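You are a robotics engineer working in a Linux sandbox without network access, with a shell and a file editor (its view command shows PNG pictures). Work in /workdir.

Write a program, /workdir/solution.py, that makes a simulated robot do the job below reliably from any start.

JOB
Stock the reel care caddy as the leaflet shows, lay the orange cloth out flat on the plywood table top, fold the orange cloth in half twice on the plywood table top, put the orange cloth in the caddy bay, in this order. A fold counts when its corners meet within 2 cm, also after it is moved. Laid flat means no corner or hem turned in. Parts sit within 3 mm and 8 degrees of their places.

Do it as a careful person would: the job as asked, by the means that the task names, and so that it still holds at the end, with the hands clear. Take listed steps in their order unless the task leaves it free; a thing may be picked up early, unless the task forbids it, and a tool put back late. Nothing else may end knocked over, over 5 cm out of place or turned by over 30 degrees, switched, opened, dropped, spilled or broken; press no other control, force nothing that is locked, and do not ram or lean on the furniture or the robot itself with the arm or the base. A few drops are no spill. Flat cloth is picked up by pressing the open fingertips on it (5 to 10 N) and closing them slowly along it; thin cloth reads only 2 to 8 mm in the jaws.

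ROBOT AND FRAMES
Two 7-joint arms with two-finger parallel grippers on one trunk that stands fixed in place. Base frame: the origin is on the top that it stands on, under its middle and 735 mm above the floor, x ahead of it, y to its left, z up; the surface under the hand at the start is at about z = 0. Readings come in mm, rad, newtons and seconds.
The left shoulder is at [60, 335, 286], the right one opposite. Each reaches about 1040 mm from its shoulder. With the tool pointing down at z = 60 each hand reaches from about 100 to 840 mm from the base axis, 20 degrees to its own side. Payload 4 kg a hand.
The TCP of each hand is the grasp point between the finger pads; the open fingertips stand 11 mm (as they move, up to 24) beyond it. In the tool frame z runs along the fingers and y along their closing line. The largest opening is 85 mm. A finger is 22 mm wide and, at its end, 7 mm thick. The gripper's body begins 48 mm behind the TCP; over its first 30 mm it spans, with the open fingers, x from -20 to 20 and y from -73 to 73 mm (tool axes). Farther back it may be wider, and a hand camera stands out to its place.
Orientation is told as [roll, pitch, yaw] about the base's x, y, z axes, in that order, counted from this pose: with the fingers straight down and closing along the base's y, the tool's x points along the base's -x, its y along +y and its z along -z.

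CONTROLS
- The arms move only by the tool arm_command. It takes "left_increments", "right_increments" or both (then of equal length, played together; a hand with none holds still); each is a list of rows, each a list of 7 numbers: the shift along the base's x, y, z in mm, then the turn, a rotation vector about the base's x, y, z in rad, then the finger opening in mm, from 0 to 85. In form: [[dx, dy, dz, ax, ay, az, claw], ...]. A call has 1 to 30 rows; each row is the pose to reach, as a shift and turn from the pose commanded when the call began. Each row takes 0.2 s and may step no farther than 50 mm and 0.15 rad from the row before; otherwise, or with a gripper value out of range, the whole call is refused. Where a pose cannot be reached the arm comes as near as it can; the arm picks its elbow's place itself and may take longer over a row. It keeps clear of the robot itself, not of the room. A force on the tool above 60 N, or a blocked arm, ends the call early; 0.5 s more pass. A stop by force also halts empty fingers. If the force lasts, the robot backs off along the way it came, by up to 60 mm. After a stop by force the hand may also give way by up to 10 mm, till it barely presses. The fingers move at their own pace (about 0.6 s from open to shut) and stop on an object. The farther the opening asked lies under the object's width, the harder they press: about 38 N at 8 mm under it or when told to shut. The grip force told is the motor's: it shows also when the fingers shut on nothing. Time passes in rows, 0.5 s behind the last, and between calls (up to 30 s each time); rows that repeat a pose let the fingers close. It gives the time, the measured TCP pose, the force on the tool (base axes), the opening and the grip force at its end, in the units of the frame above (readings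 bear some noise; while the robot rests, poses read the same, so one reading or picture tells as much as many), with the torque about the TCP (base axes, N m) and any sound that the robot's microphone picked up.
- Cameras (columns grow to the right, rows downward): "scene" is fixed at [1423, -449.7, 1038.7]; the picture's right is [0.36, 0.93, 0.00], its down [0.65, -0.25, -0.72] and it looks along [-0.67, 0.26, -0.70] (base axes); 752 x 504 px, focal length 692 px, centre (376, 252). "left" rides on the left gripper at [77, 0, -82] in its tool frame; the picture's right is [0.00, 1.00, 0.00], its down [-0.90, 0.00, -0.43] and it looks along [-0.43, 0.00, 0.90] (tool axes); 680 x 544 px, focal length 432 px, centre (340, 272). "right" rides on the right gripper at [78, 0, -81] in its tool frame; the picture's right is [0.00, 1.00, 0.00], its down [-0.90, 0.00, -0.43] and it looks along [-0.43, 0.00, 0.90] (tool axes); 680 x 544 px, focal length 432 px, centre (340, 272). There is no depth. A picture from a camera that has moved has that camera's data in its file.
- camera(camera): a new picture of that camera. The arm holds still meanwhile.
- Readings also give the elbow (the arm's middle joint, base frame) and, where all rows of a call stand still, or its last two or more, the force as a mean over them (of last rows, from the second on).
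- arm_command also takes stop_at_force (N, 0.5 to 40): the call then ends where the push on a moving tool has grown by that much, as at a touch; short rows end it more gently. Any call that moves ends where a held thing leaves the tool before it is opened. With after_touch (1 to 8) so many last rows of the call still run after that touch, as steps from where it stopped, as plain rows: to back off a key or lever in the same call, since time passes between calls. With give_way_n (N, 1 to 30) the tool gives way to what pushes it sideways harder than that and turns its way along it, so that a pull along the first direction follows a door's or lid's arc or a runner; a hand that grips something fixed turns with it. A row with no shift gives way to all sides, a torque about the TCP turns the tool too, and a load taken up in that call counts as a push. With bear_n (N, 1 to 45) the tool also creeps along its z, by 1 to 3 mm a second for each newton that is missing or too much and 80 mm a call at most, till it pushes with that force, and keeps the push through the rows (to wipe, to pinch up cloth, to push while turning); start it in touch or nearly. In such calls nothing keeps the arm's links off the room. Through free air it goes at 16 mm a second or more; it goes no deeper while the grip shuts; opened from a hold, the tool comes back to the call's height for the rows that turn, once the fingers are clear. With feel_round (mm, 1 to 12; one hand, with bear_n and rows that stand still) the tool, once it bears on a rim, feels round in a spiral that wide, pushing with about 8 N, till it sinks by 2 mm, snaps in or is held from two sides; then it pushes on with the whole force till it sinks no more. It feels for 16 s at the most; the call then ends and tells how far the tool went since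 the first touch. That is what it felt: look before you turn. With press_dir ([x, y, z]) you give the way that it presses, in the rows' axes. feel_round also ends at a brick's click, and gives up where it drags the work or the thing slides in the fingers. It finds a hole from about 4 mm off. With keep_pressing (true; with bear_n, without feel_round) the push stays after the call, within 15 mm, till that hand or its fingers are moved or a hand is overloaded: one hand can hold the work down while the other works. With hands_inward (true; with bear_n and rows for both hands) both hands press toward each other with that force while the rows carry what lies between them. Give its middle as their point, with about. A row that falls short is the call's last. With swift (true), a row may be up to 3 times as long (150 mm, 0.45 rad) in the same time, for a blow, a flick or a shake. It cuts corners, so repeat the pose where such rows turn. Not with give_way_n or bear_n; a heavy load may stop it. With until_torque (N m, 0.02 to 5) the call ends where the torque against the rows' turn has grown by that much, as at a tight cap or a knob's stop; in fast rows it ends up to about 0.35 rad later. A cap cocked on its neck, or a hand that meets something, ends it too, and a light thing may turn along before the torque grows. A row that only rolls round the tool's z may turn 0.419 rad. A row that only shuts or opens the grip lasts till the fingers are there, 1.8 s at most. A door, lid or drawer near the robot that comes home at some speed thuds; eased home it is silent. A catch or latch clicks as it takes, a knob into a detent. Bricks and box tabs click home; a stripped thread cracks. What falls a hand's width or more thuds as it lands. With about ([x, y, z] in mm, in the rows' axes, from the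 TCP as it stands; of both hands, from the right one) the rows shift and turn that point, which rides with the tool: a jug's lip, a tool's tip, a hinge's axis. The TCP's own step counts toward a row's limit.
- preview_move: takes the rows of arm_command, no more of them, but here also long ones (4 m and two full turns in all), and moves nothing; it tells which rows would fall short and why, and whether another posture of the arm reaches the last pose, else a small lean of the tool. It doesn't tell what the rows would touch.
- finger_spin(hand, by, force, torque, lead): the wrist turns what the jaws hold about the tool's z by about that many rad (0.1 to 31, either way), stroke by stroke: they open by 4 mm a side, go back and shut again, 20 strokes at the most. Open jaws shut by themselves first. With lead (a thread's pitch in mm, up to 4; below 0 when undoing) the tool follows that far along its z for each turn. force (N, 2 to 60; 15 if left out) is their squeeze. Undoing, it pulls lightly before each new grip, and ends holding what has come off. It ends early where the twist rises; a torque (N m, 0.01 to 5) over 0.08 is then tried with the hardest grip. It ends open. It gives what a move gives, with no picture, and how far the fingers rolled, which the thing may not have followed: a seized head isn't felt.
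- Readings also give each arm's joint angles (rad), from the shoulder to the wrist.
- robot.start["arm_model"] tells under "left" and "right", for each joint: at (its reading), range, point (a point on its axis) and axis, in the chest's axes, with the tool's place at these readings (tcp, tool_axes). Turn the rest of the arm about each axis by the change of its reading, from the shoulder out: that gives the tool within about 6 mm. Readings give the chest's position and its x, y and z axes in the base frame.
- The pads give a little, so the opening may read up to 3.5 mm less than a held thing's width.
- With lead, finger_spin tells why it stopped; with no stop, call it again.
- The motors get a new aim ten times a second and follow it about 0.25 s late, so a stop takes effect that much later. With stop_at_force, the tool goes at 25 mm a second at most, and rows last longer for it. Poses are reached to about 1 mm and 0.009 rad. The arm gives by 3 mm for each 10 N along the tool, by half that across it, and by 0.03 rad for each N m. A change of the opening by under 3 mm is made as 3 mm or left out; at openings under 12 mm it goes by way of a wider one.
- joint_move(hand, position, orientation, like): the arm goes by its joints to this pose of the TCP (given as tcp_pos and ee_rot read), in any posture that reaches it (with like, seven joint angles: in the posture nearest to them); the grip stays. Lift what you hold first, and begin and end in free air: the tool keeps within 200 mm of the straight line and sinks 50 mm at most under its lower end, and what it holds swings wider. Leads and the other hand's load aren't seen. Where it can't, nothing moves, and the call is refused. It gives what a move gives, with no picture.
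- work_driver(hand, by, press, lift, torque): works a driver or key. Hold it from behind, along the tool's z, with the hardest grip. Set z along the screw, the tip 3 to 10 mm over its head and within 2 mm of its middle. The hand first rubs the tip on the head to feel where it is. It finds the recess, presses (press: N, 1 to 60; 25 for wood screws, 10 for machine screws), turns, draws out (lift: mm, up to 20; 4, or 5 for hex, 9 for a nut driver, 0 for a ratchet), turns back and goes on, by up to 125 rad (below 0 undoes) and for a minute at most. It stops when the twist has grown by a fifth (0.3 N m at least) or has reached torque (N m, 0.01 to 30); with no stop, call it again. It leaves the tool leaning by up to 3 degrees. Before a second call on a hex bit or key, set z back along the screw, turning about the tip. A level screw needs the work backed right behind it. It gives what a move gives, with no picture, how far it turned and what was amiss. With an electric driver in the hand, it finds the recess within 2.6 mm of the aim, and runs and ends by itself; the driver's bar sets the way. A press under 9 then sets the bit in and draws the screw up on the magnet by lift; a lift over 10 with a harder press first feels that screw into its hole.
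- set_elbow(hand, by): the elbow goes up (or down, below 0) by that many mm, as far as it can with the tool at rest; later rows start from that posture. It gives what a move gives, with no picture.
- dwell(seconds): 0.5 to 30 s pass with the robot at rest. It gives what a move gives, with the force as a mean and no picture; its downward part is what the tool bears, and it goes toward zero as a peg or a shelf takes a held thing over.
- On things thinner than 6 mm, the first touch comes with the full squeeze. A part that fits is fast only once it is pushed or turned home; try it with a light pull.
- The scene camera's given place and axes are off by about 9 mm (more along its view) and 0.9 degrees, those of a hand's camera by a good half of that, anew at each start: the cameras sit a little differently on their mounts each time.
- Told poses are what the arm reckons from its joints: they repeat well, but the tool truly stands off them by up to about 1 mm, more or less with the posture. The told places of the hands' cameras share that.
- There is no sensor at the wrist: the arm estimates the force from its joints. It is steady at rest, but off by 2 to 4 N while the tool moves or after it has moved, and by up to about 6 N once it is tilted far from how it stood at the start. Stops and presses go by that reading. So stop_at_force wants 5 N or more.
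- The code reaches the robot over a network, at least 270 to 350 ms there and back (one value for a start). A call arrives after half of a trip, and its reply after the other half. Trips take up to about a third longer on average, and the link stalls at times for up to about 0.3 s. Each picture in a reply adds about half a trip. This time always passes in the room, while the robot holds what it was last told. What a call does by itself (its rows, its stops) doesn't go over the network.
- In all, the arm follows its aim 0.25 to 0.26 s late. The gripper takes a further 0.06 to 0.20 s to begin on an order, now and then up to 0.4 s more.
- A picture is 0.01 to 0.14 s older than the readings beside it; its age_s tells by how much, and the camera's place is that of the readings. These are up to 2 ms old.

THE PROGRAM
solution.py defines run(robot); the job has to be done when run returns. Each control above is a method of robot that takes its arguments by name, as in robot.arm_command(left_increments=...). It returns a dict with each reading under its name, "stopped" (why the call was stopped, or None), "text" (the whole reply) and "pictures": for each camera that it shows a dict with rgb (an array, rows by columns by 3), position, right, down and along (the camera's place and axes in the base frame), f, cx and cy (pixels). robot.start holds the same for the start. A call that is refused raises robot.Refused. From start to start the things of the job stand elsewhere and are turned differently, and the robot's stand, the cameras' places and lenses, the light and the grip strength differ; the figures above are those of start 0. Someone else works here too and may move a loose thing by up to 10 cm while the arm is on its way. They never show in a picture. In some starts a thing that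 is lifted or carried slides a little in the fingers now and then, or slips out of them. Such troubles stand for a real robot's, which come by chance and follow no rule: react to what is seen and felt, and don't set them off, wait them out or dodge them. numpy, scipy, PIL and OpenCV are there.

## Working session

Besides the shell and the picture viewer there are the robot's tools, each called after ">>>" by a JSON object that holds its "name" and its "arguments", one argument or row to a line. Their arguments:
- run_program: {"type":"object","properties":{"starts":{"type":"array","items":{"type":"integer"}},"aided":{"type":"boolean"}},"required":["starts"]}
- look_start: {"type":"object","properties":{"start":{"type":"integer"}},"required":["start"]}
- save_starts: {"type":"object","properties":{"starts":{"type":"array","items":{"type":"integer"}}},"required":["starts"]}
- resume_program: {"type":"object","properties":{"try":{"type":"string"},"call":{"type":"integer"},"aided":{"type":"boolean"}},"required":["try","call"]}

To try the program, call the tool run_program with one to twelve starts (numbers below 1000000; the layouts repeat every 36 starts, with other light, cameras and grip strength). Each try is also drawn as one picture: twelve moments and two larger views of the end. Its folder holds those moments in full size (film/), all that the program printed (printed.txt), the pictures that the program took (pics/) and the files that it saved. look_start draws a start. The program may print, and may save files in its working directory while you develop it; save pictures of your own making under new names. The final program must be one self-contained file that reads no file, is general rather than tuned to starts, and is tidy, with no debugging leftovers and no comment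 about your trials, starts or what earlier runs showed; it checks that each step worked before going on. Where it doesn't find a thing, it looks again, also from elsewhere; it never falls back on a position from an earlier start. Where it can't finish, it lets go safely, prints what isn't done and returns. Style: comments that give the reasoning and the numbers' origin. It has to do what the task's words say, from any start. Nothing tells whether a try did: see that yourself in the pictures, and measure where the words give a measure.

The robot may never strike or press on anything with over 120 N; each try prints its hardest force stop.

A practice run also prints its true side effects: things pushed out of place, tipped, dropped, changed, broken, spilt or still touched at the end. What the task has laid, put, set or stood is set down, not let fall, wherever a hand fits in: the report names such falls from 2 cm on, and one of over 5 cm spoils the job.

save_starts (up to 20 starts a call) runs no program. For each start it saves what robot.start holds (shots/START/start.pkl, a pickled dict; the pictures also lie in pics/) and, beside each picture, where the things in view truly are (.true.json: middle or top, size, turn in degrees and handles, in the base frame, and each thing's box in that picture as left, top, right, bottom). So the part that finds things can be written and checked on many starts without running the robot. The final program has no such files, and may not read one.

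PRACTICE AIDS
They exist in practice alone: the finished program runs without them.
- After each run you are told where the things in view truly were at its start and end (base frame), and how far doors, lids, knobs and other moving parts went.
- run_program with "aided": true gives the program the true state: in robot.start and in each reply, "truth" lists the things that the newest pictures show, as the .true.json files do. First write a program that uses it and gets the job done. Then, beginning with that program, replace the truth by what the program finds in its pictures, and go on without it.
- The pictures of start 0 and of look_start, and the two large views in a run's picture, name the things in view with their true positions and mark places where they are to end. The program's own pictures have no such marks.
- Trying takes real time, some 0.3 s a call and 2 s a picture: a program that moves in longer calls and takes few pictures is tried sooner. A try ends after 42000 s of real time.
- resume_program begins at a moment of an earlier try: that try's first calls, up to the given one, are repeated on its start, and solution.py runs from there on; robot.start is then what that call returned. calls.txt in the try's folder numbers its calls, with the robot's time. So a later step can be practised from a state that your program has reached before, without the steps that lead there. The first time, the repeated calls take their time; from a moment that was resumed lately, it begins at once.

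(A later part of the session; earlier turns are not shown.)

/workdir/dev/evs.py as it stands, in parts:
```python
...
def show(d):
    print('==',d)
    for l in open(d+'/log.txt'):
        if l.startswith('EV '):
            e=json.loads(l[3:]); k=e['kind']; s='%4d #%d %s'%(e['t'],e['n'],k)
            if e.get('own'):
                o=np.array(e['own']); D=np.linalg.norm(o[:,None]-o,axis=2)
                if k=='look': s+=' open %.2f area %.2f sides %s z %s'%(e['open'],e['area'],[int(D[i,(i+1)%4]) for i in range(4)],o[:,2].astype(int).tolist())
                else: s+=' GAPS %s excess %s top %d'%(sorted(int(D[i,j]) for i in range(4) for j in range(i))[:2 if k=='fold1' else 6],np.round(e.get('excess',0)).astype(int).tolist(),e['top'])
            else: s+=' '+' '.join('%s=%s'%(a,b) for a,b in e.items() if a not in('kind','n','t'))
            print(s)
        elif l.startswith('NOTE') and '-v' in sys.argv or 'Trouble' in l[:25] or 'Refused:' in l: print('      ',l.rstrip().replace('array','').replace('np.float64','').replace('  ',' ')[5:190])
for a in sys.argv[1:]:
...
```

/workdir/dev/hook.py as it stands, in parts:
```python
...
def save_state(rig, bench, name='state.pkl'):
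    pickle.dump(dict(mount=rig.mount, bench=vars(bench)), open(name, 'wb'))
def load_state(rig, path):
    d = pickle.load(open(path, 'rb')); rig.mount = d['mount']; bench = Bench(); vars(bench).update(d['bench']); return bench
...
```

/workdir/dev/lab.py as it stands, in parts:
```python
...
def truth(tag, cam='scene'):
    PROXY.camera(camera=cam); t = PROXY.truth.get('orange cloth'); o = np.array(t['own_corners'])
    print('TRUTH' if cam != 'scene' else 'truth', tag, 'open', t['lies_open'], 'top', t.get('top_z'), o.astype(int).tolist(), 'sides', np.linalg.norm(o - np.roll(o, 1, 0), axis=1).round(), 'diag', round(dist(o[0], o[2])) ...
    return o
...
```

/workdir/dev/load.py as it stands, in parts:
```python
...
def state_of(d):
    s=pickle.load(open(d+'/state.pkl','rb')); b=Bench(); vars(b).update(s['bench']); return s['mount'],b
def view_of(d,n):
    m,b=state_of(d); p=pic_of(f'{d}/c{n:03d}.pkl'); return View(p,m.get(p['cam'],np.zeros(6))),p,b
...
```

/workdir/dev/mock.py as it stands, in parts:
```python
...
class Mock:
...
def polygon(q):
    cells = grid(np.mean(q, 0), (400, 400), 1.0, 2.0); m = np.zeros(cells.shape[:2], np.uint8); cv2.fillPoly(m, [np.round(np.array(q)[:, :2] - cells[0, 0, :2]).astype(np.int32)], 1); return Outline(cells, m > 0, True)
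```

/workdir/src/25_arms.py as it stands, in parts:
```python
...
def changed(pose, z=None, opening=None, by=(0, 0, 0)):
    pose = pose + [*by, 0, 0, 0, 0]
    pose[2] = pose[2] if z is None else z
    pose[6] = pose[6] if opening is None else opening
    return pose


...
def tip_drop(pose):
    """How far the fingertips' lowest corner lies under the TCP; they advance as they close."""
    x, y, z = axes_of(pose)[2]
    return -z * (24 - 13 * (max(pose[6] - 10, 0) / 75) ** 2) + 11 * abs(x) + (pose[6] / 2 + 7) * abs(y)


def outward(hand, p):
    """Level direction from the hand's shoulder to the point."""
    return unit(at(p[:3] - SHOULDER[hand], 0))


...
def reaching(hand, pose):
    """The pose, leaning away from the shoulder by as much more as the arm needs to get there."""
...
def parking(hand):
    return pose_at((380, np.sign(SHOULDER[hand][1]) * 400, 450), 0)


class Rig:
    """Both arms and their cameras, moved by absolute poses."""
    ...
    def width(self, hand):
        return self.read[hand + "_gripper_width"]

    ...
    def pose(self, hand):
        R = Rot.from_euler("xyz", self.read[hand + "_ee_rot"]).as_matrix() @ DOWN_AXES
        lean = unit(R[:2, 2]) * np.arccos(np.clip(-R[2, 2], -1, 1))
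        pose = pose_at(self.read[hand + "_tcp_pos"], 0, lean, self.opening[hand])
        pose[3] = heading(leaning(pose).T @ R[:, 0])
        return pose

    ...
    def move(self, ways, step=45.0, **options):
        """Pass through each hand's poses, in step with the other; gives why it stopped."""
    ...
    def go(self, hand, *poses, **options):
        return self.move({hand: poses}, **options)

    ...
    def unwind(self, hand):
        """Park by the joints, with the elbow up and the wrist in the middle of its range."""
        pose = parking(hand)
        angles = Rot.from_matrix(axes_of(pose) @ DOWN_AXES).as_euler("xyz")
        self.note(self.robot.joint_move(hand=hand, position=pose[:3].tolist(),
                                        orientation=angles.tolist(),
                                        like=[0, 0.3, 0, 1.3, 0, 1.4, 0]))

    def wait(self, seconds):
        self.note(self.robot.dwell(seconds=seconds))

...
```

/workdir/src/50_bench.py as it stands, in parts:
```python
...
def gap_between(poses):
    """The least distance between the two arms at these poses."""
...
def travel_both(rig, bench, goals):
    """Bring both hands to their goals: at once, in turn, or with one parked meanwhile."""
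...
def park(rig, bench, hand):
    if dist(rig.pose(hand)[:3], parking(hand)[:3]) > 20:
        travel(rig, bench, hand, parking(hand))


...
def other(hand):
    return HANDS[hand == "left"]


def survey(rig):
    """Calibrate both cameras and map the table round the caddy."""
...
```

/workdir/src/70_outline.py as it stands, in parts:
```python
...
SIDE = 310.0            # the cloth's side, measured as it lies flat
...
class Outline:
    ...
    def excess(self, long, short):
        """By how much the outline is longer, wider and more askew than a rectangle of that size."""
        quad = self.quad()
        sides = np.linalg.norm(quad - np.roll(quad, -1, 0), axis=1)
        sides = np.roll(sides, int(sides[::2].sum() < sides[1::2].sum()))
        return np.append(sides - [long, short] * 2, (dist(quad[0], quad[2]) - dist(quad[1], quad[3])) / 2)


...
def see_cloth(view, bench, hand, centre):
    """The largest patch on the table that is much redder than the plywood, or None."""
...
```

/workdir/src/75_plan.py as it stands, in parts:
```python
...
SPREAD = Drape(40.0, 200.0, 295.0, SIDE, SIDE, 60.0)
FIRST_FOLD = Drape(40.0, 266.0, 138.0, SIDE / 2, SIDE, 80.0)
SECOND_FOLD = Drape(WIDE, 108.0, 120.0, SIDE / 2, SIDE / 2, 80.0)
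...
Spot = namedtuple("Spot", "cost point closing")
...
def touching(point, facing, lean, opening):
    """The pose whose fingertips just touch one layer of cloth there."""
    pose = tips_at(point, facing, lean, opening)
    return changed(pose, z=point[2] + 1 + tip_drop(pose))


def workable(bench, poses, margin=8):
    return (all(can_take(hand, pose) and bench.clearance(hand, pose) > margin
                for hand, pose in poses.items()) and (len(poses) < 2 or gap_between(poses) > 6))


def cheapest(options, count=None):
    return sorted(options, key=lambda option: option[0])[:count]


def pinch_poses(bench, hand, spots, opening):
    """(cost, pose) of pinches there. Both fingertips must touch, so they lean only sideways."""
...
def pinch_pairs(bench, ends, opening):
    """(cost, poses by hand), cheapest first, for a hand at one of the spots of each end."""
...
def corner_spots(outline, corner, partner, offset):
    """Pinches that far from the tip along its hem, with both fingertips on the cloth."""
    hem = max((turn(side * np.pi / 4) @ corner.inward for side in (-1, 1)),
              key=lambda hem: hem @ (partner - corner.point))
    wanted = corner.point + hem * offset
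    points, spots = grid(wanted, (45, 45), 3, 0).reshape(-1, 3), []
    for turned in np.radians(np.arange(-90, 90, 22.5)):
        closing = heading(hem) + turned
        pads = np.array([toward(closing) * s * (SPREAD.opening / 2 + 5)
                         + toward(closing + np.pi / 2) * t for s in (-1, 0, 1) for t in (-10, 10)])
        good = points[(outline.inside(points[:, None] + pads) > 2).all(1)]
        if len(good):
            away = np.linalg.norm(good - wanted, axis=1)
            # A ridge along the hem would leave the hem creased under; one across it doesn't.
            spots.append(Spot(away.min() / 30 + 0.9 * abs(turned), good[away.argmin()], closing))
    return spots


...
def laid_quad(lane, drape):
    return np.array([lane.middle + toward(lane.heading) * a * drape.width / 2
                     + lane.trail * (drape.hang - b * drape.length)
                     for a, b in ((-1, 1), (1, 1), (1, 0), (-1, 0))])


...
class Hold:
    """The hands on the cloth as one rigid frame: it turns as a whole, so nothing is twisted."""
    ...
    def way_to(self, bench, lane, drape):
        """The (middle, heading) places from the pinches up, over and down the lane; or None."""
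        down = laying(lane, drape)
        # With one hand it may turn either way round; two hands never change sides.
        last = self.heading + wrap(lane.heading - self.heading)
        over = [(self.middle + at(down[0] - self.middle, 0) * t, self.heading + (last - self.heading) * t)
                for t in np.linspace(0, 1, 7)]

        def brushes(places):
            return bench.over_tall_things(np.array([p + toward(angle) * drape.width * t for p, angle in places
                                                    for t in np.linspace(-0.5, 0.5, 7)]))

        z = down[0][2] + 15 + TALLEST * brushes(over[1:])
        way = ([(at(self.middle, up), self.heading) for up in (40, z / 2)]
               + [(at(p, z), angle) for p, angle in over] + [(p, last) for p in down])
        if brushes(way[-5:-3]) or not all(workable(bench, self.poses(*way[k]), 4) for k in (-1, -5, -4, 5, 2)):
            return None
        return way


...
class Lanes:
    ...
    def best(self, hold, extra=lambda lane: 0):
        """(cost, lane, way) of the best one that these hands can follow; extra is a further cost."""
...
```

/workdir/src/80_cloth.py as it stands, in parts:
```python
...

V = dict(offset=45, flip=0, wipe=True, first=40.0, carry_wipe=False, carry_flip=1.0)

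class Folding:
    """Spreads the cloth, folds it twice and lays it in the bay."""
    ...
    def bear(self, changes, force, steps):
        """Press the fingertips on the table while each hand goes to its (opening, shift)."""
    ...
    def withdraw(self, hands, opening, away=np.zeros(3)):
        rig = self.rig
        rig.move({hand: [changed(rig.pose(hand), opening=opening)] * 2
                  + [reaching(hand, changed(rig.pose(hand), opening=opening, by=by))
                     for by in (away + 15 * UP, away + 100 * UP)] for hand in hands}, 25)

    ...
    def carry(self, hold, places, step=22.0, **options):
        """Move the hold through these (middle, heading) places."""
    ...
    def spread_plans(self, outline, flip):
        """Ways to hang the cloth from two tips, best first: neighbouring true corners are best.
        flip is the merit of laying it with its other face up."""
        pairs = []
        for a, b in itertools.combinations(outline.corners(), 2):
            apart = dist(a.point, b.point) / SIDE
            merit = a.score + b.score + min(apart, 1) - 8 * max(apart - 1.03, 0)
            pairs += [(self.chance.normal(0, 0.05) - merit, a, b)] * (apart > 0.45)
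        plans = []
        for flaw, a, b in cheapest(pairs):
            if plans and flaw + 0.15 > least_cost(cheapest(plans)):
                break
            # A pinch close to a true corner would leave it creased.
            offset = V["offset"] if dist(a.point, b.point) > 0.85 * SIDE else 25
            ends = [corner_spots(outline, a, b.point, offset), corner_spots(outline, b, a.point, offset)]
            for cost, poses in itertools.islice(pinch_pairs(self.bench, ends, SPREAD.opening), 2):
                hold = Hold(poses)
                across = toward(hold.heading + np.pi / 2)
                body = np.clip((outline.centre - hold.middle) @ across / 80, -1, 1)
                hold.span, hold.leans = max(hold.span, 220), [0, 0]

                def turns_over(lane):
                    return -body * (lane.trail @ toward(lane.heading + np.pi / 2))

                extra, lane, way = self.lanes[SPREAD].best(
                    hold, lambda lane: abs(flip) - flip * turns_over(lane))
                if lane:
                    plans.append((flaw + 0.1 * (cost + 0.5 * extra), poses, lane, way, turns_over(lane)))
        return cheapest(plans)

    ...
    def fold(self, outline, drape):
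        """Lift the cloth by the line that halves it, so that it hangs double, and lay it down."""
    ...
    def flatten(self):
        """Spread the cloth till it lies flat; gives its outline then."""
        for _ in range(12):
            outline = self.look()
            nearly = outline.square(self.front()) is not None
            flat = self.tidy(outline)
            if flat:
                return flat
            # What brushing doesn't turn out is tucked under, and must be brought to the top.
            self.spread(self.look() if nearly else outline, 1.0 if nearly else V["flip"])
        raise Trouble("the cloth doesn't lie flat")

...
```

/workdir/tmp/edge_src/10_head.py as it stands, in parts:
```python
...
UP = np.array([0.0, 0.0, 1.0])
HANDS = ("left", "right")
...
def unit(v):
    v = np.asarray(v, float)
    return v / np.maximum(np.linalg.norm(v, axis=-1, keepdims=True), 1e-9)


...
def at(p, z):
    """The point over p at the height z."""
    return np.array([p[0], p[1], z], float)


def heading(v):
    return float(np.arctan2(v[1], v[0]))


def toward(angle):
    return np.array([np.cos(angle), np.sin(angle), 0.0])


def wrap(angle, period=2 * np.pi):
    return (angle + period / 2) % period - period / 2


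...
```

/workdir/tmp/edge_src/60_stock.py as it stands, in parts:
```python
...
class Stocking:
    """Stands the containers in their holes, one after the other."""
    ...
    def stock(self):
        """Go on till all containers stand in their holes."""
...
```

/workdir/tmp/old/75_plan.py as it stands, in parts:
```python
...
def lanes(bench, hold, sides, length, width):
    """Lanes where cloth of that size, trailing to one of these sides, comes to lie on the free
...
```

View /workdir/tmp/v.jpg

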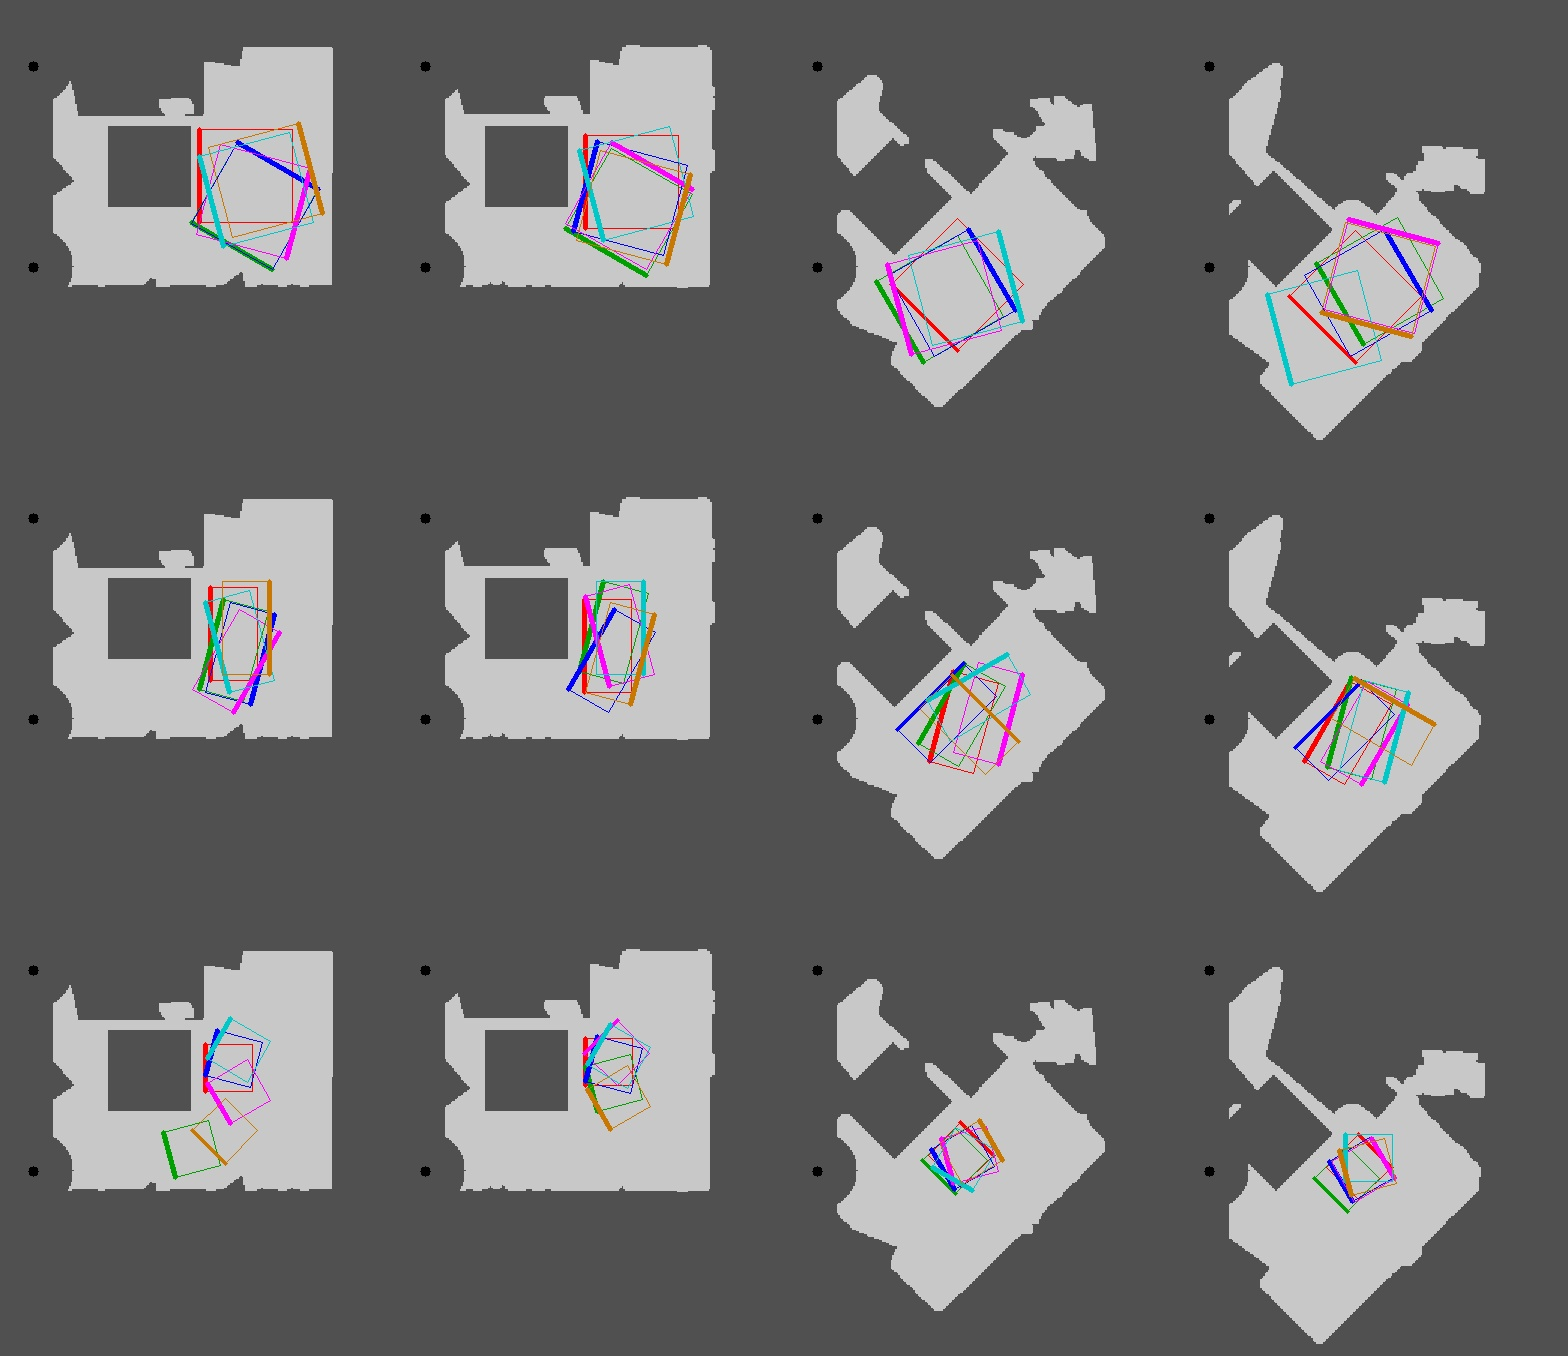

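```bash
cd /workdir && python3 - <<'E'
def sub(f,a,b,count=1):
    s=open(f).read(); assert a in s,(f,a); open(f,'w').write(s.replace(a,b,count))
sub('src/80_cloth.py','V = dict(offset=45, flip=0,','V = dict(bonus=lambda a, b: 0, offset=45, flip=-6,')
sub('src/80_cloth.py','merit = a.score + b.score + min(apart, 1) - 8 * max(apart - 1.03, 0)','merit = a.score + b.score + 0.7 * min(apart, 1) - 8 * max(apart - 1.03, 0) + V["bonus"](a, b)')
sub('src/80_cloth.py','1.0 if nearly else V["flip"])','6.0 if nearly else V["flip"])')
sub('src/80_cloth.py','(apart > 0.45)','(apart > 0.4)')
sub('src/75_plan.py','away.min() / 30 + 0.9 * abs(turned)','away.min() / 30 + 2 * abs(turned)')
sub('src/75_plan.py','''        if brushes(way[-5:-3]) or not all(workable(bench, self.poses(*way[k]), 4) for k in (-1, -5, -4, 5, 2)):
''','''        checks = [way[k] for k in (-1, -5, -4, 5, 2)] + [(at(down[-1], 150), last)]   # and to leave
        if brushes(way[-5:-3]) or not all(workable(bench, self.poses(*place), 4) for place in checks):
''')
E
cat > dev/x7.py <<'E'
import json
def ev(kind, **k):
    print('EV', json.dumps(dict(kind=kind, n=PROXY.n, t=round(RIG.read['clock']), **k), default=lambda x: np.round(x, 2).tolist()))
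def cloth_now():
    t = PROXY.truth.get('orange cloth') or {}
    return dict(own=t.get('own_corners'), open=t.get('lies_open'), top=t.get('top_z'))
def own(): return np.array(cloth_now()['own'])
def quick_start(robot, run='009'):
    start = int(os.getcwd().split('start')[-1]); rig = Rig(robot); bench = load_state(rig, f'/workdir/runs/{run}_start{start}/state.pkl'); save_state(rig, bench)
    rig.move({hand: [changed(rig.pose(hand), z=450)] for hand in HANDS})
    for hand in HANDS: rig.unwind(hand)
    return start, rig, bench
class TimeUp(Exception): pass
LIMIT = 540
_look = Folding.look
def look(self, *a, **k):
    ol = _look(self, *a, **k); ev('look', area=ol.area / SIDE ** 2, quad=ol.quad()[:, :2], **cloth_now()); return ol
Folding.look = look
_spread = Folding.spread
def spread(self, outline, flip):
    if RIG.read['clock'] > LIMIT - 110: raise TimeUp()
    ev('spread', flip=flip, offset=V['offset']); _spread(self, outline, flip)
Folding.spread = spread
def bonus(a, b):
    D = [np.linalg.norm(own()[:, :2] - c.point[:2], axis=1) for c in (a, b)]; t = [max(0, 1 - d.min() / 35) for d in D]
    return 0.8 * sum(t) + 0.8 * min(t) * ((D[0].argmin() - D[1].argmin()) % 2 * 2 - 1)
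def truly_flat():
    o = own(); return np.linalg.norm(o - np.roll(o, 1, 0), axis=1).min() > 288 and cloth_now()['open'] >= 0.945 and o[:, 2].max() < 19
_tidy = Folding.tidy
def tidy(self, outline):
    if truly_flat(): return outline
    if RIG.read['clock'] > LIMIT - 110: raise TimeUp()
    r = _tidy(self, outline); ev('tidied', says=bool(r), truly=bool(truly_flat())); return r
Folding.tidy = tidy
def lay(self, hold, way, lane, drape):
    self.carry(hold, way[:-4])
    if drape == SPREAD: self.rig.wait(0.5)
    else:
        for h in hold.hands: self.rig.look(h)
        ev('hang', trail=lane.trail, w=[RIG.width(h) for h in hold.hands], **cloth_now())
    self.carry(hold, way[-4:], step=18)
    self.spot, self.lane = laid_quad(lane, drape).mean(0), lane
Folding.lay = lay
def report(F, tag, size=(SIDE / 2, SIDE / 2), height=280):
    ol = F.look(height); ev(tag, excess=ol.excess(*size), trail=F.lane.trail, **cloth_now()); return ol
def jog(F, ol, kind):
    rig, bench, quad = F.rig, F.bench, ol.quad(); k = np.linalg.norm(quad - own().mean(0), axis=1).argmin(); O = at(quad[k], 0)
    d = unit(unit(quad[k - 1] - quad[k]) + unit(quad[(k + 1) % 4] - quad[k])); options = []; gather = 'gather' in kind
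    first, last = O - d * 6, O + d * (30 if gather else 25)
    for hand, back, lean in itertools.product(HANDS, (0, np.pi), (0.05, 0.2, 0.35, 0.5, -0.1)):
        a, b = (touching(p - UP, heading(d) + back, -d * lean, w) for p, w in ((first, 64), (last, 0 if gather else 22)))
        if not all(workable(bench, {hand: changed(q, by=UP * up)}, 2) for q in (a, b) for up in (0, 50)): continue
        cost = abs(lean - 0.1) + (lean < 0) + 0.05 * abs(wrap(a[3] - heading(outward(hand, O))))
        if 'H' not in kind: options.append((cost, hand, a, b, None)); continue
        o = other(hand); spot = O + d * 135
        for way, l, tw in itertools.product(np.radians(np.arange(0, 360, 30)), (0.2, 0.4, 0.6, 0.75), (0, -1.2, 1.2)):
            h = touching(at(spot, 4), heading(outward(o, spot)) + tw, toward(way) * l, 0)
            if toward(way) @ d < 0.3 and workable(bench, {hand: b, o: h}, 2) and gap_between({hand: a, o: h}) > 6: options.append((cost + l + 0.05 * abs(tw), hand, a, b, h))
    if not options: print('NOTE no jog', kind); return False
    _, hand, a, b, h = cheapest(options)[0]; print('NOTE jog', kind, hand, a, b, h); poses = {hand: a}
    if h is not None: poses[other(hand)] = h
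    hover = {k: reaching(k, changed(p, by=70 * UP)) for k, p in poses.items()}
    if not travel_both(rig, bench, {k: hover.get(k, parking(k)) for k in HANDS}): print('NOTE no travel'); return False
    rig.move({k: [changed(p, by=20 * UP), changed(p, by=10 * UP), changed(p, by=4 * UP)] for k, p in poses.items()})
    F.bear({k: (b[6], at(last - first, 0)) if k == hand else (0, np.zeros(3)) for k in poses}, 5, 9); print('NOTE jog width', rig.width(hand))
    rig.go(hand, changed(rig.pose(hand), opening=30, by=6 * UP), changed(rig.pose(hand), opening=30, by=8 * UP - 6 * d), changed(rig.pose(hand), opening=30, by=12 * UP - 25 * d), step=15)
    rig.move({k: [reaching(k, changed(rig.pose(k), by=80 * UP))] for k in poses}); return True
def transfer(F, ol, kind):
    rig, bench, quad, trail = F.rig, F.bench, ol.quad(), F.lane.trail
    a, b = sorted(quad, key=lambda c: c @ trail)[:2]; along = unit(at(b - a, 0)); across = np.cross(along, UP); across *= np.sign(across @ trail); mid = at((a + b) / 2, 0) + across * 20
    if '2' in kind: grips = list(itertools.islice(pinch_pairs(bench, [[Spot(0, mid + along * s * 54, heading(across))] for s in (-1, 1)], 70), 4))
    else: grips = [(c, {h: p}) for h in HANDS for c, p in pinch_poses(bench, h, [Spot(0, mid, heading(across))], 70)[:3]]
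    plans = []; L = F.lanes[SECOND_FOLD]
    for cost, poses in grips:
        hold = Hold(poses); side = np.sign(across @ toward(hold.heading + np.pi / 2))
        extra, lane, way = L.best(hold, lambda lane: 20 * (side * (lane.trail @ toward(lane.heading + np.pi / 2)) < 0))
        plans += [(cost + extra, poses, lane, way)] * bool(lane)
    if not plans: print('NOTE no transfer', kind); return False
    cost, poses, lane, way = cheapest(plans)[0]; print('NOTE transfer', kind, round(cost, 1), [q.round(2).tolist() for q in poses.values()], lane)
    hover = {k: reaching(k, changed(p, by=70 * UP)) for k, p in poses.items()}
    if not travel_both(rig, bench, {k: hover.get(k, parking(k)) for k in HANDS}): print('NOTE no travel'); return False
    up = 7 * UP
    def shut(p, w): q = changed(p, opening=w); return changed(q, by=up + UP * (tip_drop(q) - tip_drop(p)))
    rig.move({k: [changed(p, by=25 * UP), shut(p, 70)] + [shut(p, w) for w in (60, 50, 40, 30, 20, 10, 0, 0)] for k, p in poses.items()})
    hold = Hold({k: rig.pose(k) for k in poses}); print('NOTE grip', [rig.width(k) for k in poses])
    if not all(map(F.holding, poses)): F.withdraw(poses, 50); return False
    F.lay(hold, way, lane, SECOND_FOLD); F.withdraw(poses, 42, -12 * lane.trail); return True
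def stock_test(robot):
    rig = Rig(robot); bench = survey(rig); Stocking(rig, bench).stock()
    for hand in HANDS: park(rig, bench, hand)
def dev_run(robot):
    global RIG
    if int(os.getcwd().split('start')[-1]) >= 36: return stock_test(robot)
    start, rig, bench = quick_start(robot); RIG = rig; k = [0, 1, 2, 3, 4, 5, 6, 7, 15, 24, 31, 33].index(start)
    F = Folding(rig, bench); V.update(bonus=bonus, offset=(28, 54)[k % 2], first=(40.0, 70.0)[k // 2 % 2])
    ops = (['notchH', 'T1', 'notch', 'T2', 'gatherH', 'T1'], ['T2', 'notchH', 'T1', 'gatherH', 'T2', 'notch'], ['T1', 'notch', 'T2', 'notchH', 'T1', 'gatherH'])[k % 3]
    try:
        for cycle in range(3):
            ev('cycle', offset=V['offset'], first=V['first']); ol = F.flatten(); ev('flat')
            if not F.fold(ol, FIRST_FOLD): print('NOTE no fold1'); continue
            ol = report(F, 'fold1', (SIDE, SIDE / 2), 360)
            if np.abs(ol.excess(SIDE, SIDE / 2)).max() > 40 or not F.fold(ol, SECOND_FOLD): print('NOTE no fold2'); continue
            ol = report(F, 'fold2')
            for op in ops:
                if RIG.read['clock'] > LIMIT - 20 or np.ptp(own(), axis=0).max() > 90: break
                if (transfer if op[0] == 'T' else jog)(F, ol, op): ol = report(F, op)
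            if RIG.read['clock'] > LIMIT - 250: break
    except TimeUp: pass
E
cat > dev/t39.py <<'E'
exec(open('/workdir/dev/mock.py').read())
import json
class P: n=0; truth={}
PROXY=P(); exec(open('dev/x7.py').read()); Rig.look=lambda s,h:None
for s in map(int, sys.argv[1:]):
    d = f'runs/010_start{s}'; m, b = state_of(d); robot = Mock(); RIG = rig = Rig(robot); t = time.time(); F = Folding(rig, b); print('== start', s); V['bonus']=bonus
    for f in sorted(glob.glob(d + '/c*.pkl')):
        v, p, _ = view_of(d, int(f[-7:-4])); tr = [x for x in p['truth'] or [] if x['name'] == 'orange cloth']
        if p['cam'] != 'scene' and tr:
            ol = see_cloth(v, b, p['cam'], np.array(tr[0]['own_corners']).mean(0)); PROXY.truth['orange cloth']=tr[0]
            if ol is not None and ol.whole: break
    def lap(tag):
        global t; print('   >>', tag, 'clock %.0f calls %d cpu %.1f' % (robot.clock, robot.n, time.time() - t)); t = time.time()
    lap('setup'); F.spread(ol, -6); lap('spread')
    print(F.fold(polygon(laid_quad(F.lane, SPREAD)), FIRST_FOLD)); lap('fold1'); print(F.fold(polygon(laid_quad(F.lane, FIRST_FOLD)), SECOND_FOLD)); lap('fold2')
    for op,c in (('notchH',2),('notchH',3),('notch',2),('gatherH',3),('T1',2),('T2',2)):
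        q=laid_quad(F.lane, SECOND_FOLD); PROXY.truth['orange cloth']['own_corners']=[q[c]]*4; print((transfer if op[0] == 'T' else jog)(F, polygon(q), op)); lap(op)
E
python3 dev/t39.py 0 24 1 31 2>&1 | grep -v '^EV' | sed -e 's/np.float64//g; s/array//g; s/  */ /g' | cut -c1-230
```

```text
== start 0
 >> setup clock 0 calls 0 cpu 0.7
NOTE spread -2.61 [(([858., 169.]), 8), (([859., 22.]), 30)] Lane(middle=([630., -30., 0.]), heading=(-1.5707963267948966), trail=([ 1., 0., -0.])) over -0.7
NOTE stretch 186 3.0
 >> spread clock 40 calls 12 cpu 0.8
NOTE fold 5.45 [[770.0, 110.21, 25.27, -1.57, -0.0, -0.61, 40.0], [770.0, -167.2, 25.52, 1.57, 0.0, 0.49, 40.0]] Lane(middle=([670., -50., 0.]), heading=(-1.5707963267948966), trail=([ 1., 0., -0.]))
True
 >> fold1 clock 66 calls 20 cpu 1.5
False
 >> fold2 clock 66 calls 20 cpu 0.5
NOTE no jog notchH
False
 >> notchH clock 66 calls 20 cpu 0.1
NOTE no jog notchH
False
 >> notchH clock 66 calls 20 cpu 0.1
NOTE jog notch right [ 791.57 -129.07 20.42 5.5 0.35 -0.35 64. ] [ 769.65 -107.15 26.04 5.5 0.35 -0.35 22. ] None
NOTE jog width 22.0
True
 >> notch clock 82 calls 25 cpu 0.1
NOTE no jog gatherH
False
 >> gatherH clock 82 calls 25 cpu 0.1
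NOTE transfer T1 1.9 [[654.5, -50.0, 16.68, -1.57, 0.0, 0.0, 70.0]] Lane(middle=([670., 10., 0.]), heading=(-1.5707963267948966), trail=([ 1., 0., -0.]))
NOTE grip [3]
True
 >> T1 clock 102 calls 30 cpu 0.2
NOTE transfer T2 2.8 [[654.5, 65.13, 19.58, 1.57, -0.0, -0.37, 70.0], [654.5, -45.13, 19.58, 1.57, 0.0, 0.37, 70.0]] Lane(middle=([670., 10., 0.]), heading=(-1.5707963267948966), trail=([ 1., 0., -0.]))
NOTE grip [3, 3]
True
 >> T2 clock 124 calls 35 cpu 0.1
== start 24
 >> setup clock 0 calls 0 cpu 0.6
NOTE spread -1.24 [(([783., 112.]), -32), (([807., 21.]), 43)] Lane(middle=([590., -30., 0.]), heading=(-1.5707963267948966), trail=([ 1., 0., -0.])) over -0.7
NOTE stretch 185 2.9
 >> spread clock 40 calls 12 cpu 0.3
NOTE fold 2.44 [[730.0, 103.0, 22.92, -1.57, 0.0, 0.0, 40.0], [730.0, -163.0, 22.92, 1.57, 0.0, 0.0, 40.0]] Lane(middle=([610., -90., 0.]), heading=(-1.5707963267948966), trail=([ 1., 0., -0.]))
True
 >> fold1 clock 63 calls 20 cpu 2.8
NOTE fold 2.95 [[605.89, -90.0, 16.54, -0.0, 0.73, -0.0, 85.0], [725.0, -90.0, 12.0, -0.0, 0.0, 0.0, 85.0]] Lane(middle=([670., -70., 0.]), heading=(0.0), trail=([0., 1., 0.]))
True
 >> fold2 clock 90 calls 28 cpu 1.0
NOTE jog notchH right [751.74 54.24 19.99 0.79 0.25 0.25 64. ] [729.82 32.32 26. 0.79 0.25 0.25 22. ] [641.11 -49.28 31.45 -0.57 0.75 0. 0. ]
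NOTE jog width 22.0
True
 >> notchH clock 103 calls 33 cpu 0.2
NOTE jog notchH left [586.72 55.78 17.79 -0.79 -0.04 0.04 64. ] [608.64 33.86 24.19 -0.79 -0.04 0.04 22. ] [681.7 -57.26 31.2 -0.77 0. 0.75 0. ]
NOTE jog width 22.0
True
 >> notchH clock 126 calls 40 cpu 0.4
NOTE jog notch right [751.74 54.24 19.99 0.79 0.25 0.25 64. ] [729.82 32.32 26. 0.79 0.25 0.25 22. ] None
NOTE jog width 22.0
True
 >> notch clock 141 calls 45 cpu 0.1
NOTE jog gatherH left [586.72 55.78 17.79 -0.79 -0.04 0.04 64. ] [612.18 30.32 24.52 -0.79 -0.04 0.04 0. ] [681.7 -57.26 31.2 -0.77 0. 0.75 0. ]
NOTE jog width 3
True
 >> gatherH clock 156 calls 50 cpu 0.4
NOTE transfer T1 1.3 [[670.0, -85.5, 16.68, -0.0, 0.0, 0.0, 70.0]] Lane(middle=([670., -70., 0.]), heading=(0.0), trail=([0., 1., 0.]))
NOTE grip [3]
True
 >> T1 clock 175 calls 55 cpu 0.1
NOTE transfer T2 3.0 [[605.89, -85.5, 20.01, -0.0, 0.73, -0.0, 70.0], [724.0, -85.5, 16.68, -0.0, 0.0, 0.0, 70.0]] Lane(middle=([670., -70., 0.]), heading=(0.0), trail=([0., 1., 0.]))
NOTE grip [3, 3]
True
 >> T2 clock 195 calls 60 cpu 1.1
== start 1
 >> setup clock 0 calls 0 cpu 0.6
NOTE spread -3.24 [(([ 689., -304.]), -7), (([ 579., -408.]), 26)] Lane(middle=([ 370., -510., 0.]), heading=(-1.0471975511965976), trail=([ 0.87, 0.5 , -0. ])) over -0.7
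NOTE stretch 395 2.1
 >> spread clock 48 calls 16 cpu 0.3
NOTE fold 3.08 [[425.71, -326.25, 24.93, -1.05, 0.12, -0.21, 40.0], [557.76, -555.44, 22.92, -1.05, 0.0, 0.0, 40.0]] Lane(middle=([ 490., -330., 0.]), heading=(-1.8325957145940461), trail=([ 0.97, -0.26, 0. ]))
True
 >> fold1 clock 75 calls 24 cpu 1.9
False
 >> fold2 clock 75 calls 24 cpu 1.1
NOTE jog notchH right [ 589.78 -442.46 17.79 5.24 0.03 -0.04 64. ] [ 574.25 -415.63 24.19 5.24 0.03 -0.04 22. ] [ 513.97 -315.95 32.18 -2.16 -0. -0.4 0. ]
NOTE jog width 22.0
True
 >> notchH clock 88 calls 29 cpu 0.2
NOTE jog notchH right [ 632.51 -282.27 17.79 0.52 0.04 0.03 64. ] [ 605.68 -297.8 24.19 0.52 0.04 0.03 22. ] [ 499.75 -351.82 31.36 -2.19 0.2 -0.35 0. ]
NOTE jog width 22.0
True
 >> notchH clock 104 calls 35 cpu 0.2
NOTE jog notch right [ 589.78 -442.46 17.79 5.24 0.03 -0.04 64. ] [ 574.25 -415.63 24.19 5.24 0.03 -0.04 22. ] None
NOTE jog width 22.0
True
 >> notch clock 124 calls 41 cpu 0.1
NOTE jog gatherH right [ 632.51 -282.27 17.79 0.52 0.04 0.03 64. ] [ 601.36 -300.3 24.52 0.52 0.04 0.03 0. ] [ 499.75 -351.82 31.36 -2.19 0.2 -0.35 0. ]
NOTE jog width 3
True
 >> gatherH clock 143 calls 47 cpu 0.2
NOTE transfer T1 1.8 [[475.38, -326.15, 16.68, 1.31, 0.0, 0.0, 70.0]] Lane(middle=([ 570., -250., 0.]), heading=(-0.5235987755982988), trail=([-0.5 , -0.87, 0. ]))
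NOTE grip [3]
True
 >> T1 clock 168 calls 53 cpu 0.2
NOTE transfer T2 2.1 [[527.39, -207.81, 20.01, -0.53, 0.42, -0.25, 70.0], [621.31, -262.49, 17.9, -0.53, -0.11, 0.06, 70.0]] Lane(middle=([ 590., -230., 0.]), heading=(-0.7853981633974483), trail=([-0.71, -0.71, 0. ]))
NOTE grip [3, 3]
True
 >> T2 clock 188 calls 58 cpu 0.5
== start 31
 >> setup clock 0 calls 0 cpu 0.6
NOTE spread -2.93 [(([ 636., -381.]), -41), (([ 639., -534.]), -17)] Lane(middle=([ 450., -530., 0.]), heading=(-0.7853981633974483), trail=([ 0.71, 0.71, -0. ])) over -0.1
NOTE stretch 395 2.1
 >> spread clock 49 calls 17 cpu 0.3
NOTE fold 4.02 [[456.43, -338.44, 24.93, -0.79, 0.17, -0.17, 40.0], [642.94, -524.95, 22.92, -0.79, 0.0, 0.0, 40.0]] Lane(middle=([ 490., -330., 0.]), heading=(-1.8325957145940461), trail=([ 0.97, -0.26, 0. ]))
True
 >> fold1 clock 75 calls 25 cpu 2.2
False
 >> fold2 clock 75 calls 25 cpu 1.2
NOTE jog notchH right [ 589.78 -442.46 17.79 5.24 0.03 -0.04 64. ] [ 574.25 -415.63 24.19 5.24 0.03 -0.04 22. ] [ 513.97 -315.95 32.18 -2.16 -0. -0.4 0. ]
NOTE jog width 22.0
True
 >> notchH clock 88 calls 30 cpu 0.2
NOTE jog notchH right [ 632.51 -282.27 17.79 0.52 0.04 0.03 64. ] [ 605.68 -297.8 24.19 0.52 0.04 0.03 22. ] [ 499.75 -351.82 31.36 -2.19 0.2 -0.35 0. ]
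NOTE jog width 22.0
True
 >> notchH clock 104 calls 36 cpu 0.2
NOTE jog notch right [ 589.78 -442.46 17.79 5.24 0.03 -0.04 64. ] [ 574.25 -415.63 24.19 5.24 0.03 -0.04 22. ] None
NOTE jog width 22.0
True
 >> notch clock 123 calls 42 cpu 0.1
NOTE jog gatherH right [ 632.51 -282.27 17.79 0.52 0.04 0.03 64. ] [ 601.36 -300.3 24.52 0.52 0.04 0.03 0. ] [ 499.75 -351.82 31.36 -2.19 0.2 -0.35 0. ]
NOTE jog width 3
True
 >> gatherH clock 143 calls 48 cpu 0.2
NOTE transfer T1 2.6 [[475.38, -326.15, 16.68, 1.31, 0.0, 0.0, 70.0]] Lane(middle=([ 590., -270., 0.]), heading=(-0.5235987755982988), trail=([-0.5 , -0.87, 0. ]))
NOTE grip [3]
True
 >> T1 clock 168 calls 54 cpu 1.3
NOTE no transfer T2
False
 >> T2 clock 168 calls 54 cpu 0.5
```

```bash
cd /workdir; ls; wc -l src/* dev/x7.py dev/hook.py dev/t39.py; cat dev/build.sh
```

```text
dev
pics
runs
shots
solution.py
src
start0
tmp
    71 src/10_head.py
    52 src/20_view.py
   173 src/25_arms.py
   136 src/30_caddy.py
   260 src/40_parts.py
   259 src/50_bench.py
   346 src/60_stock.py
   137 src/70_outline.py
   229 src/75_plan.py
   290 src/80_cloth.py
     6 src/90_run.py
   108 dev/x7.py
    72 dev/hook.py
    17 dev/t39.py
  2156 total
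#!/bin/bash
# build.sh [dev experiment file]: without 'final', the dev harness is appended
cd /workdir
if [ "$1" == final ]; then cat src/*.py > solution.py; else cat src/*.py dev/hook.py $@ > solution.py; fi
python3 -c "import solution" && rm -rf __pycache__ && wc -l solution.py
```

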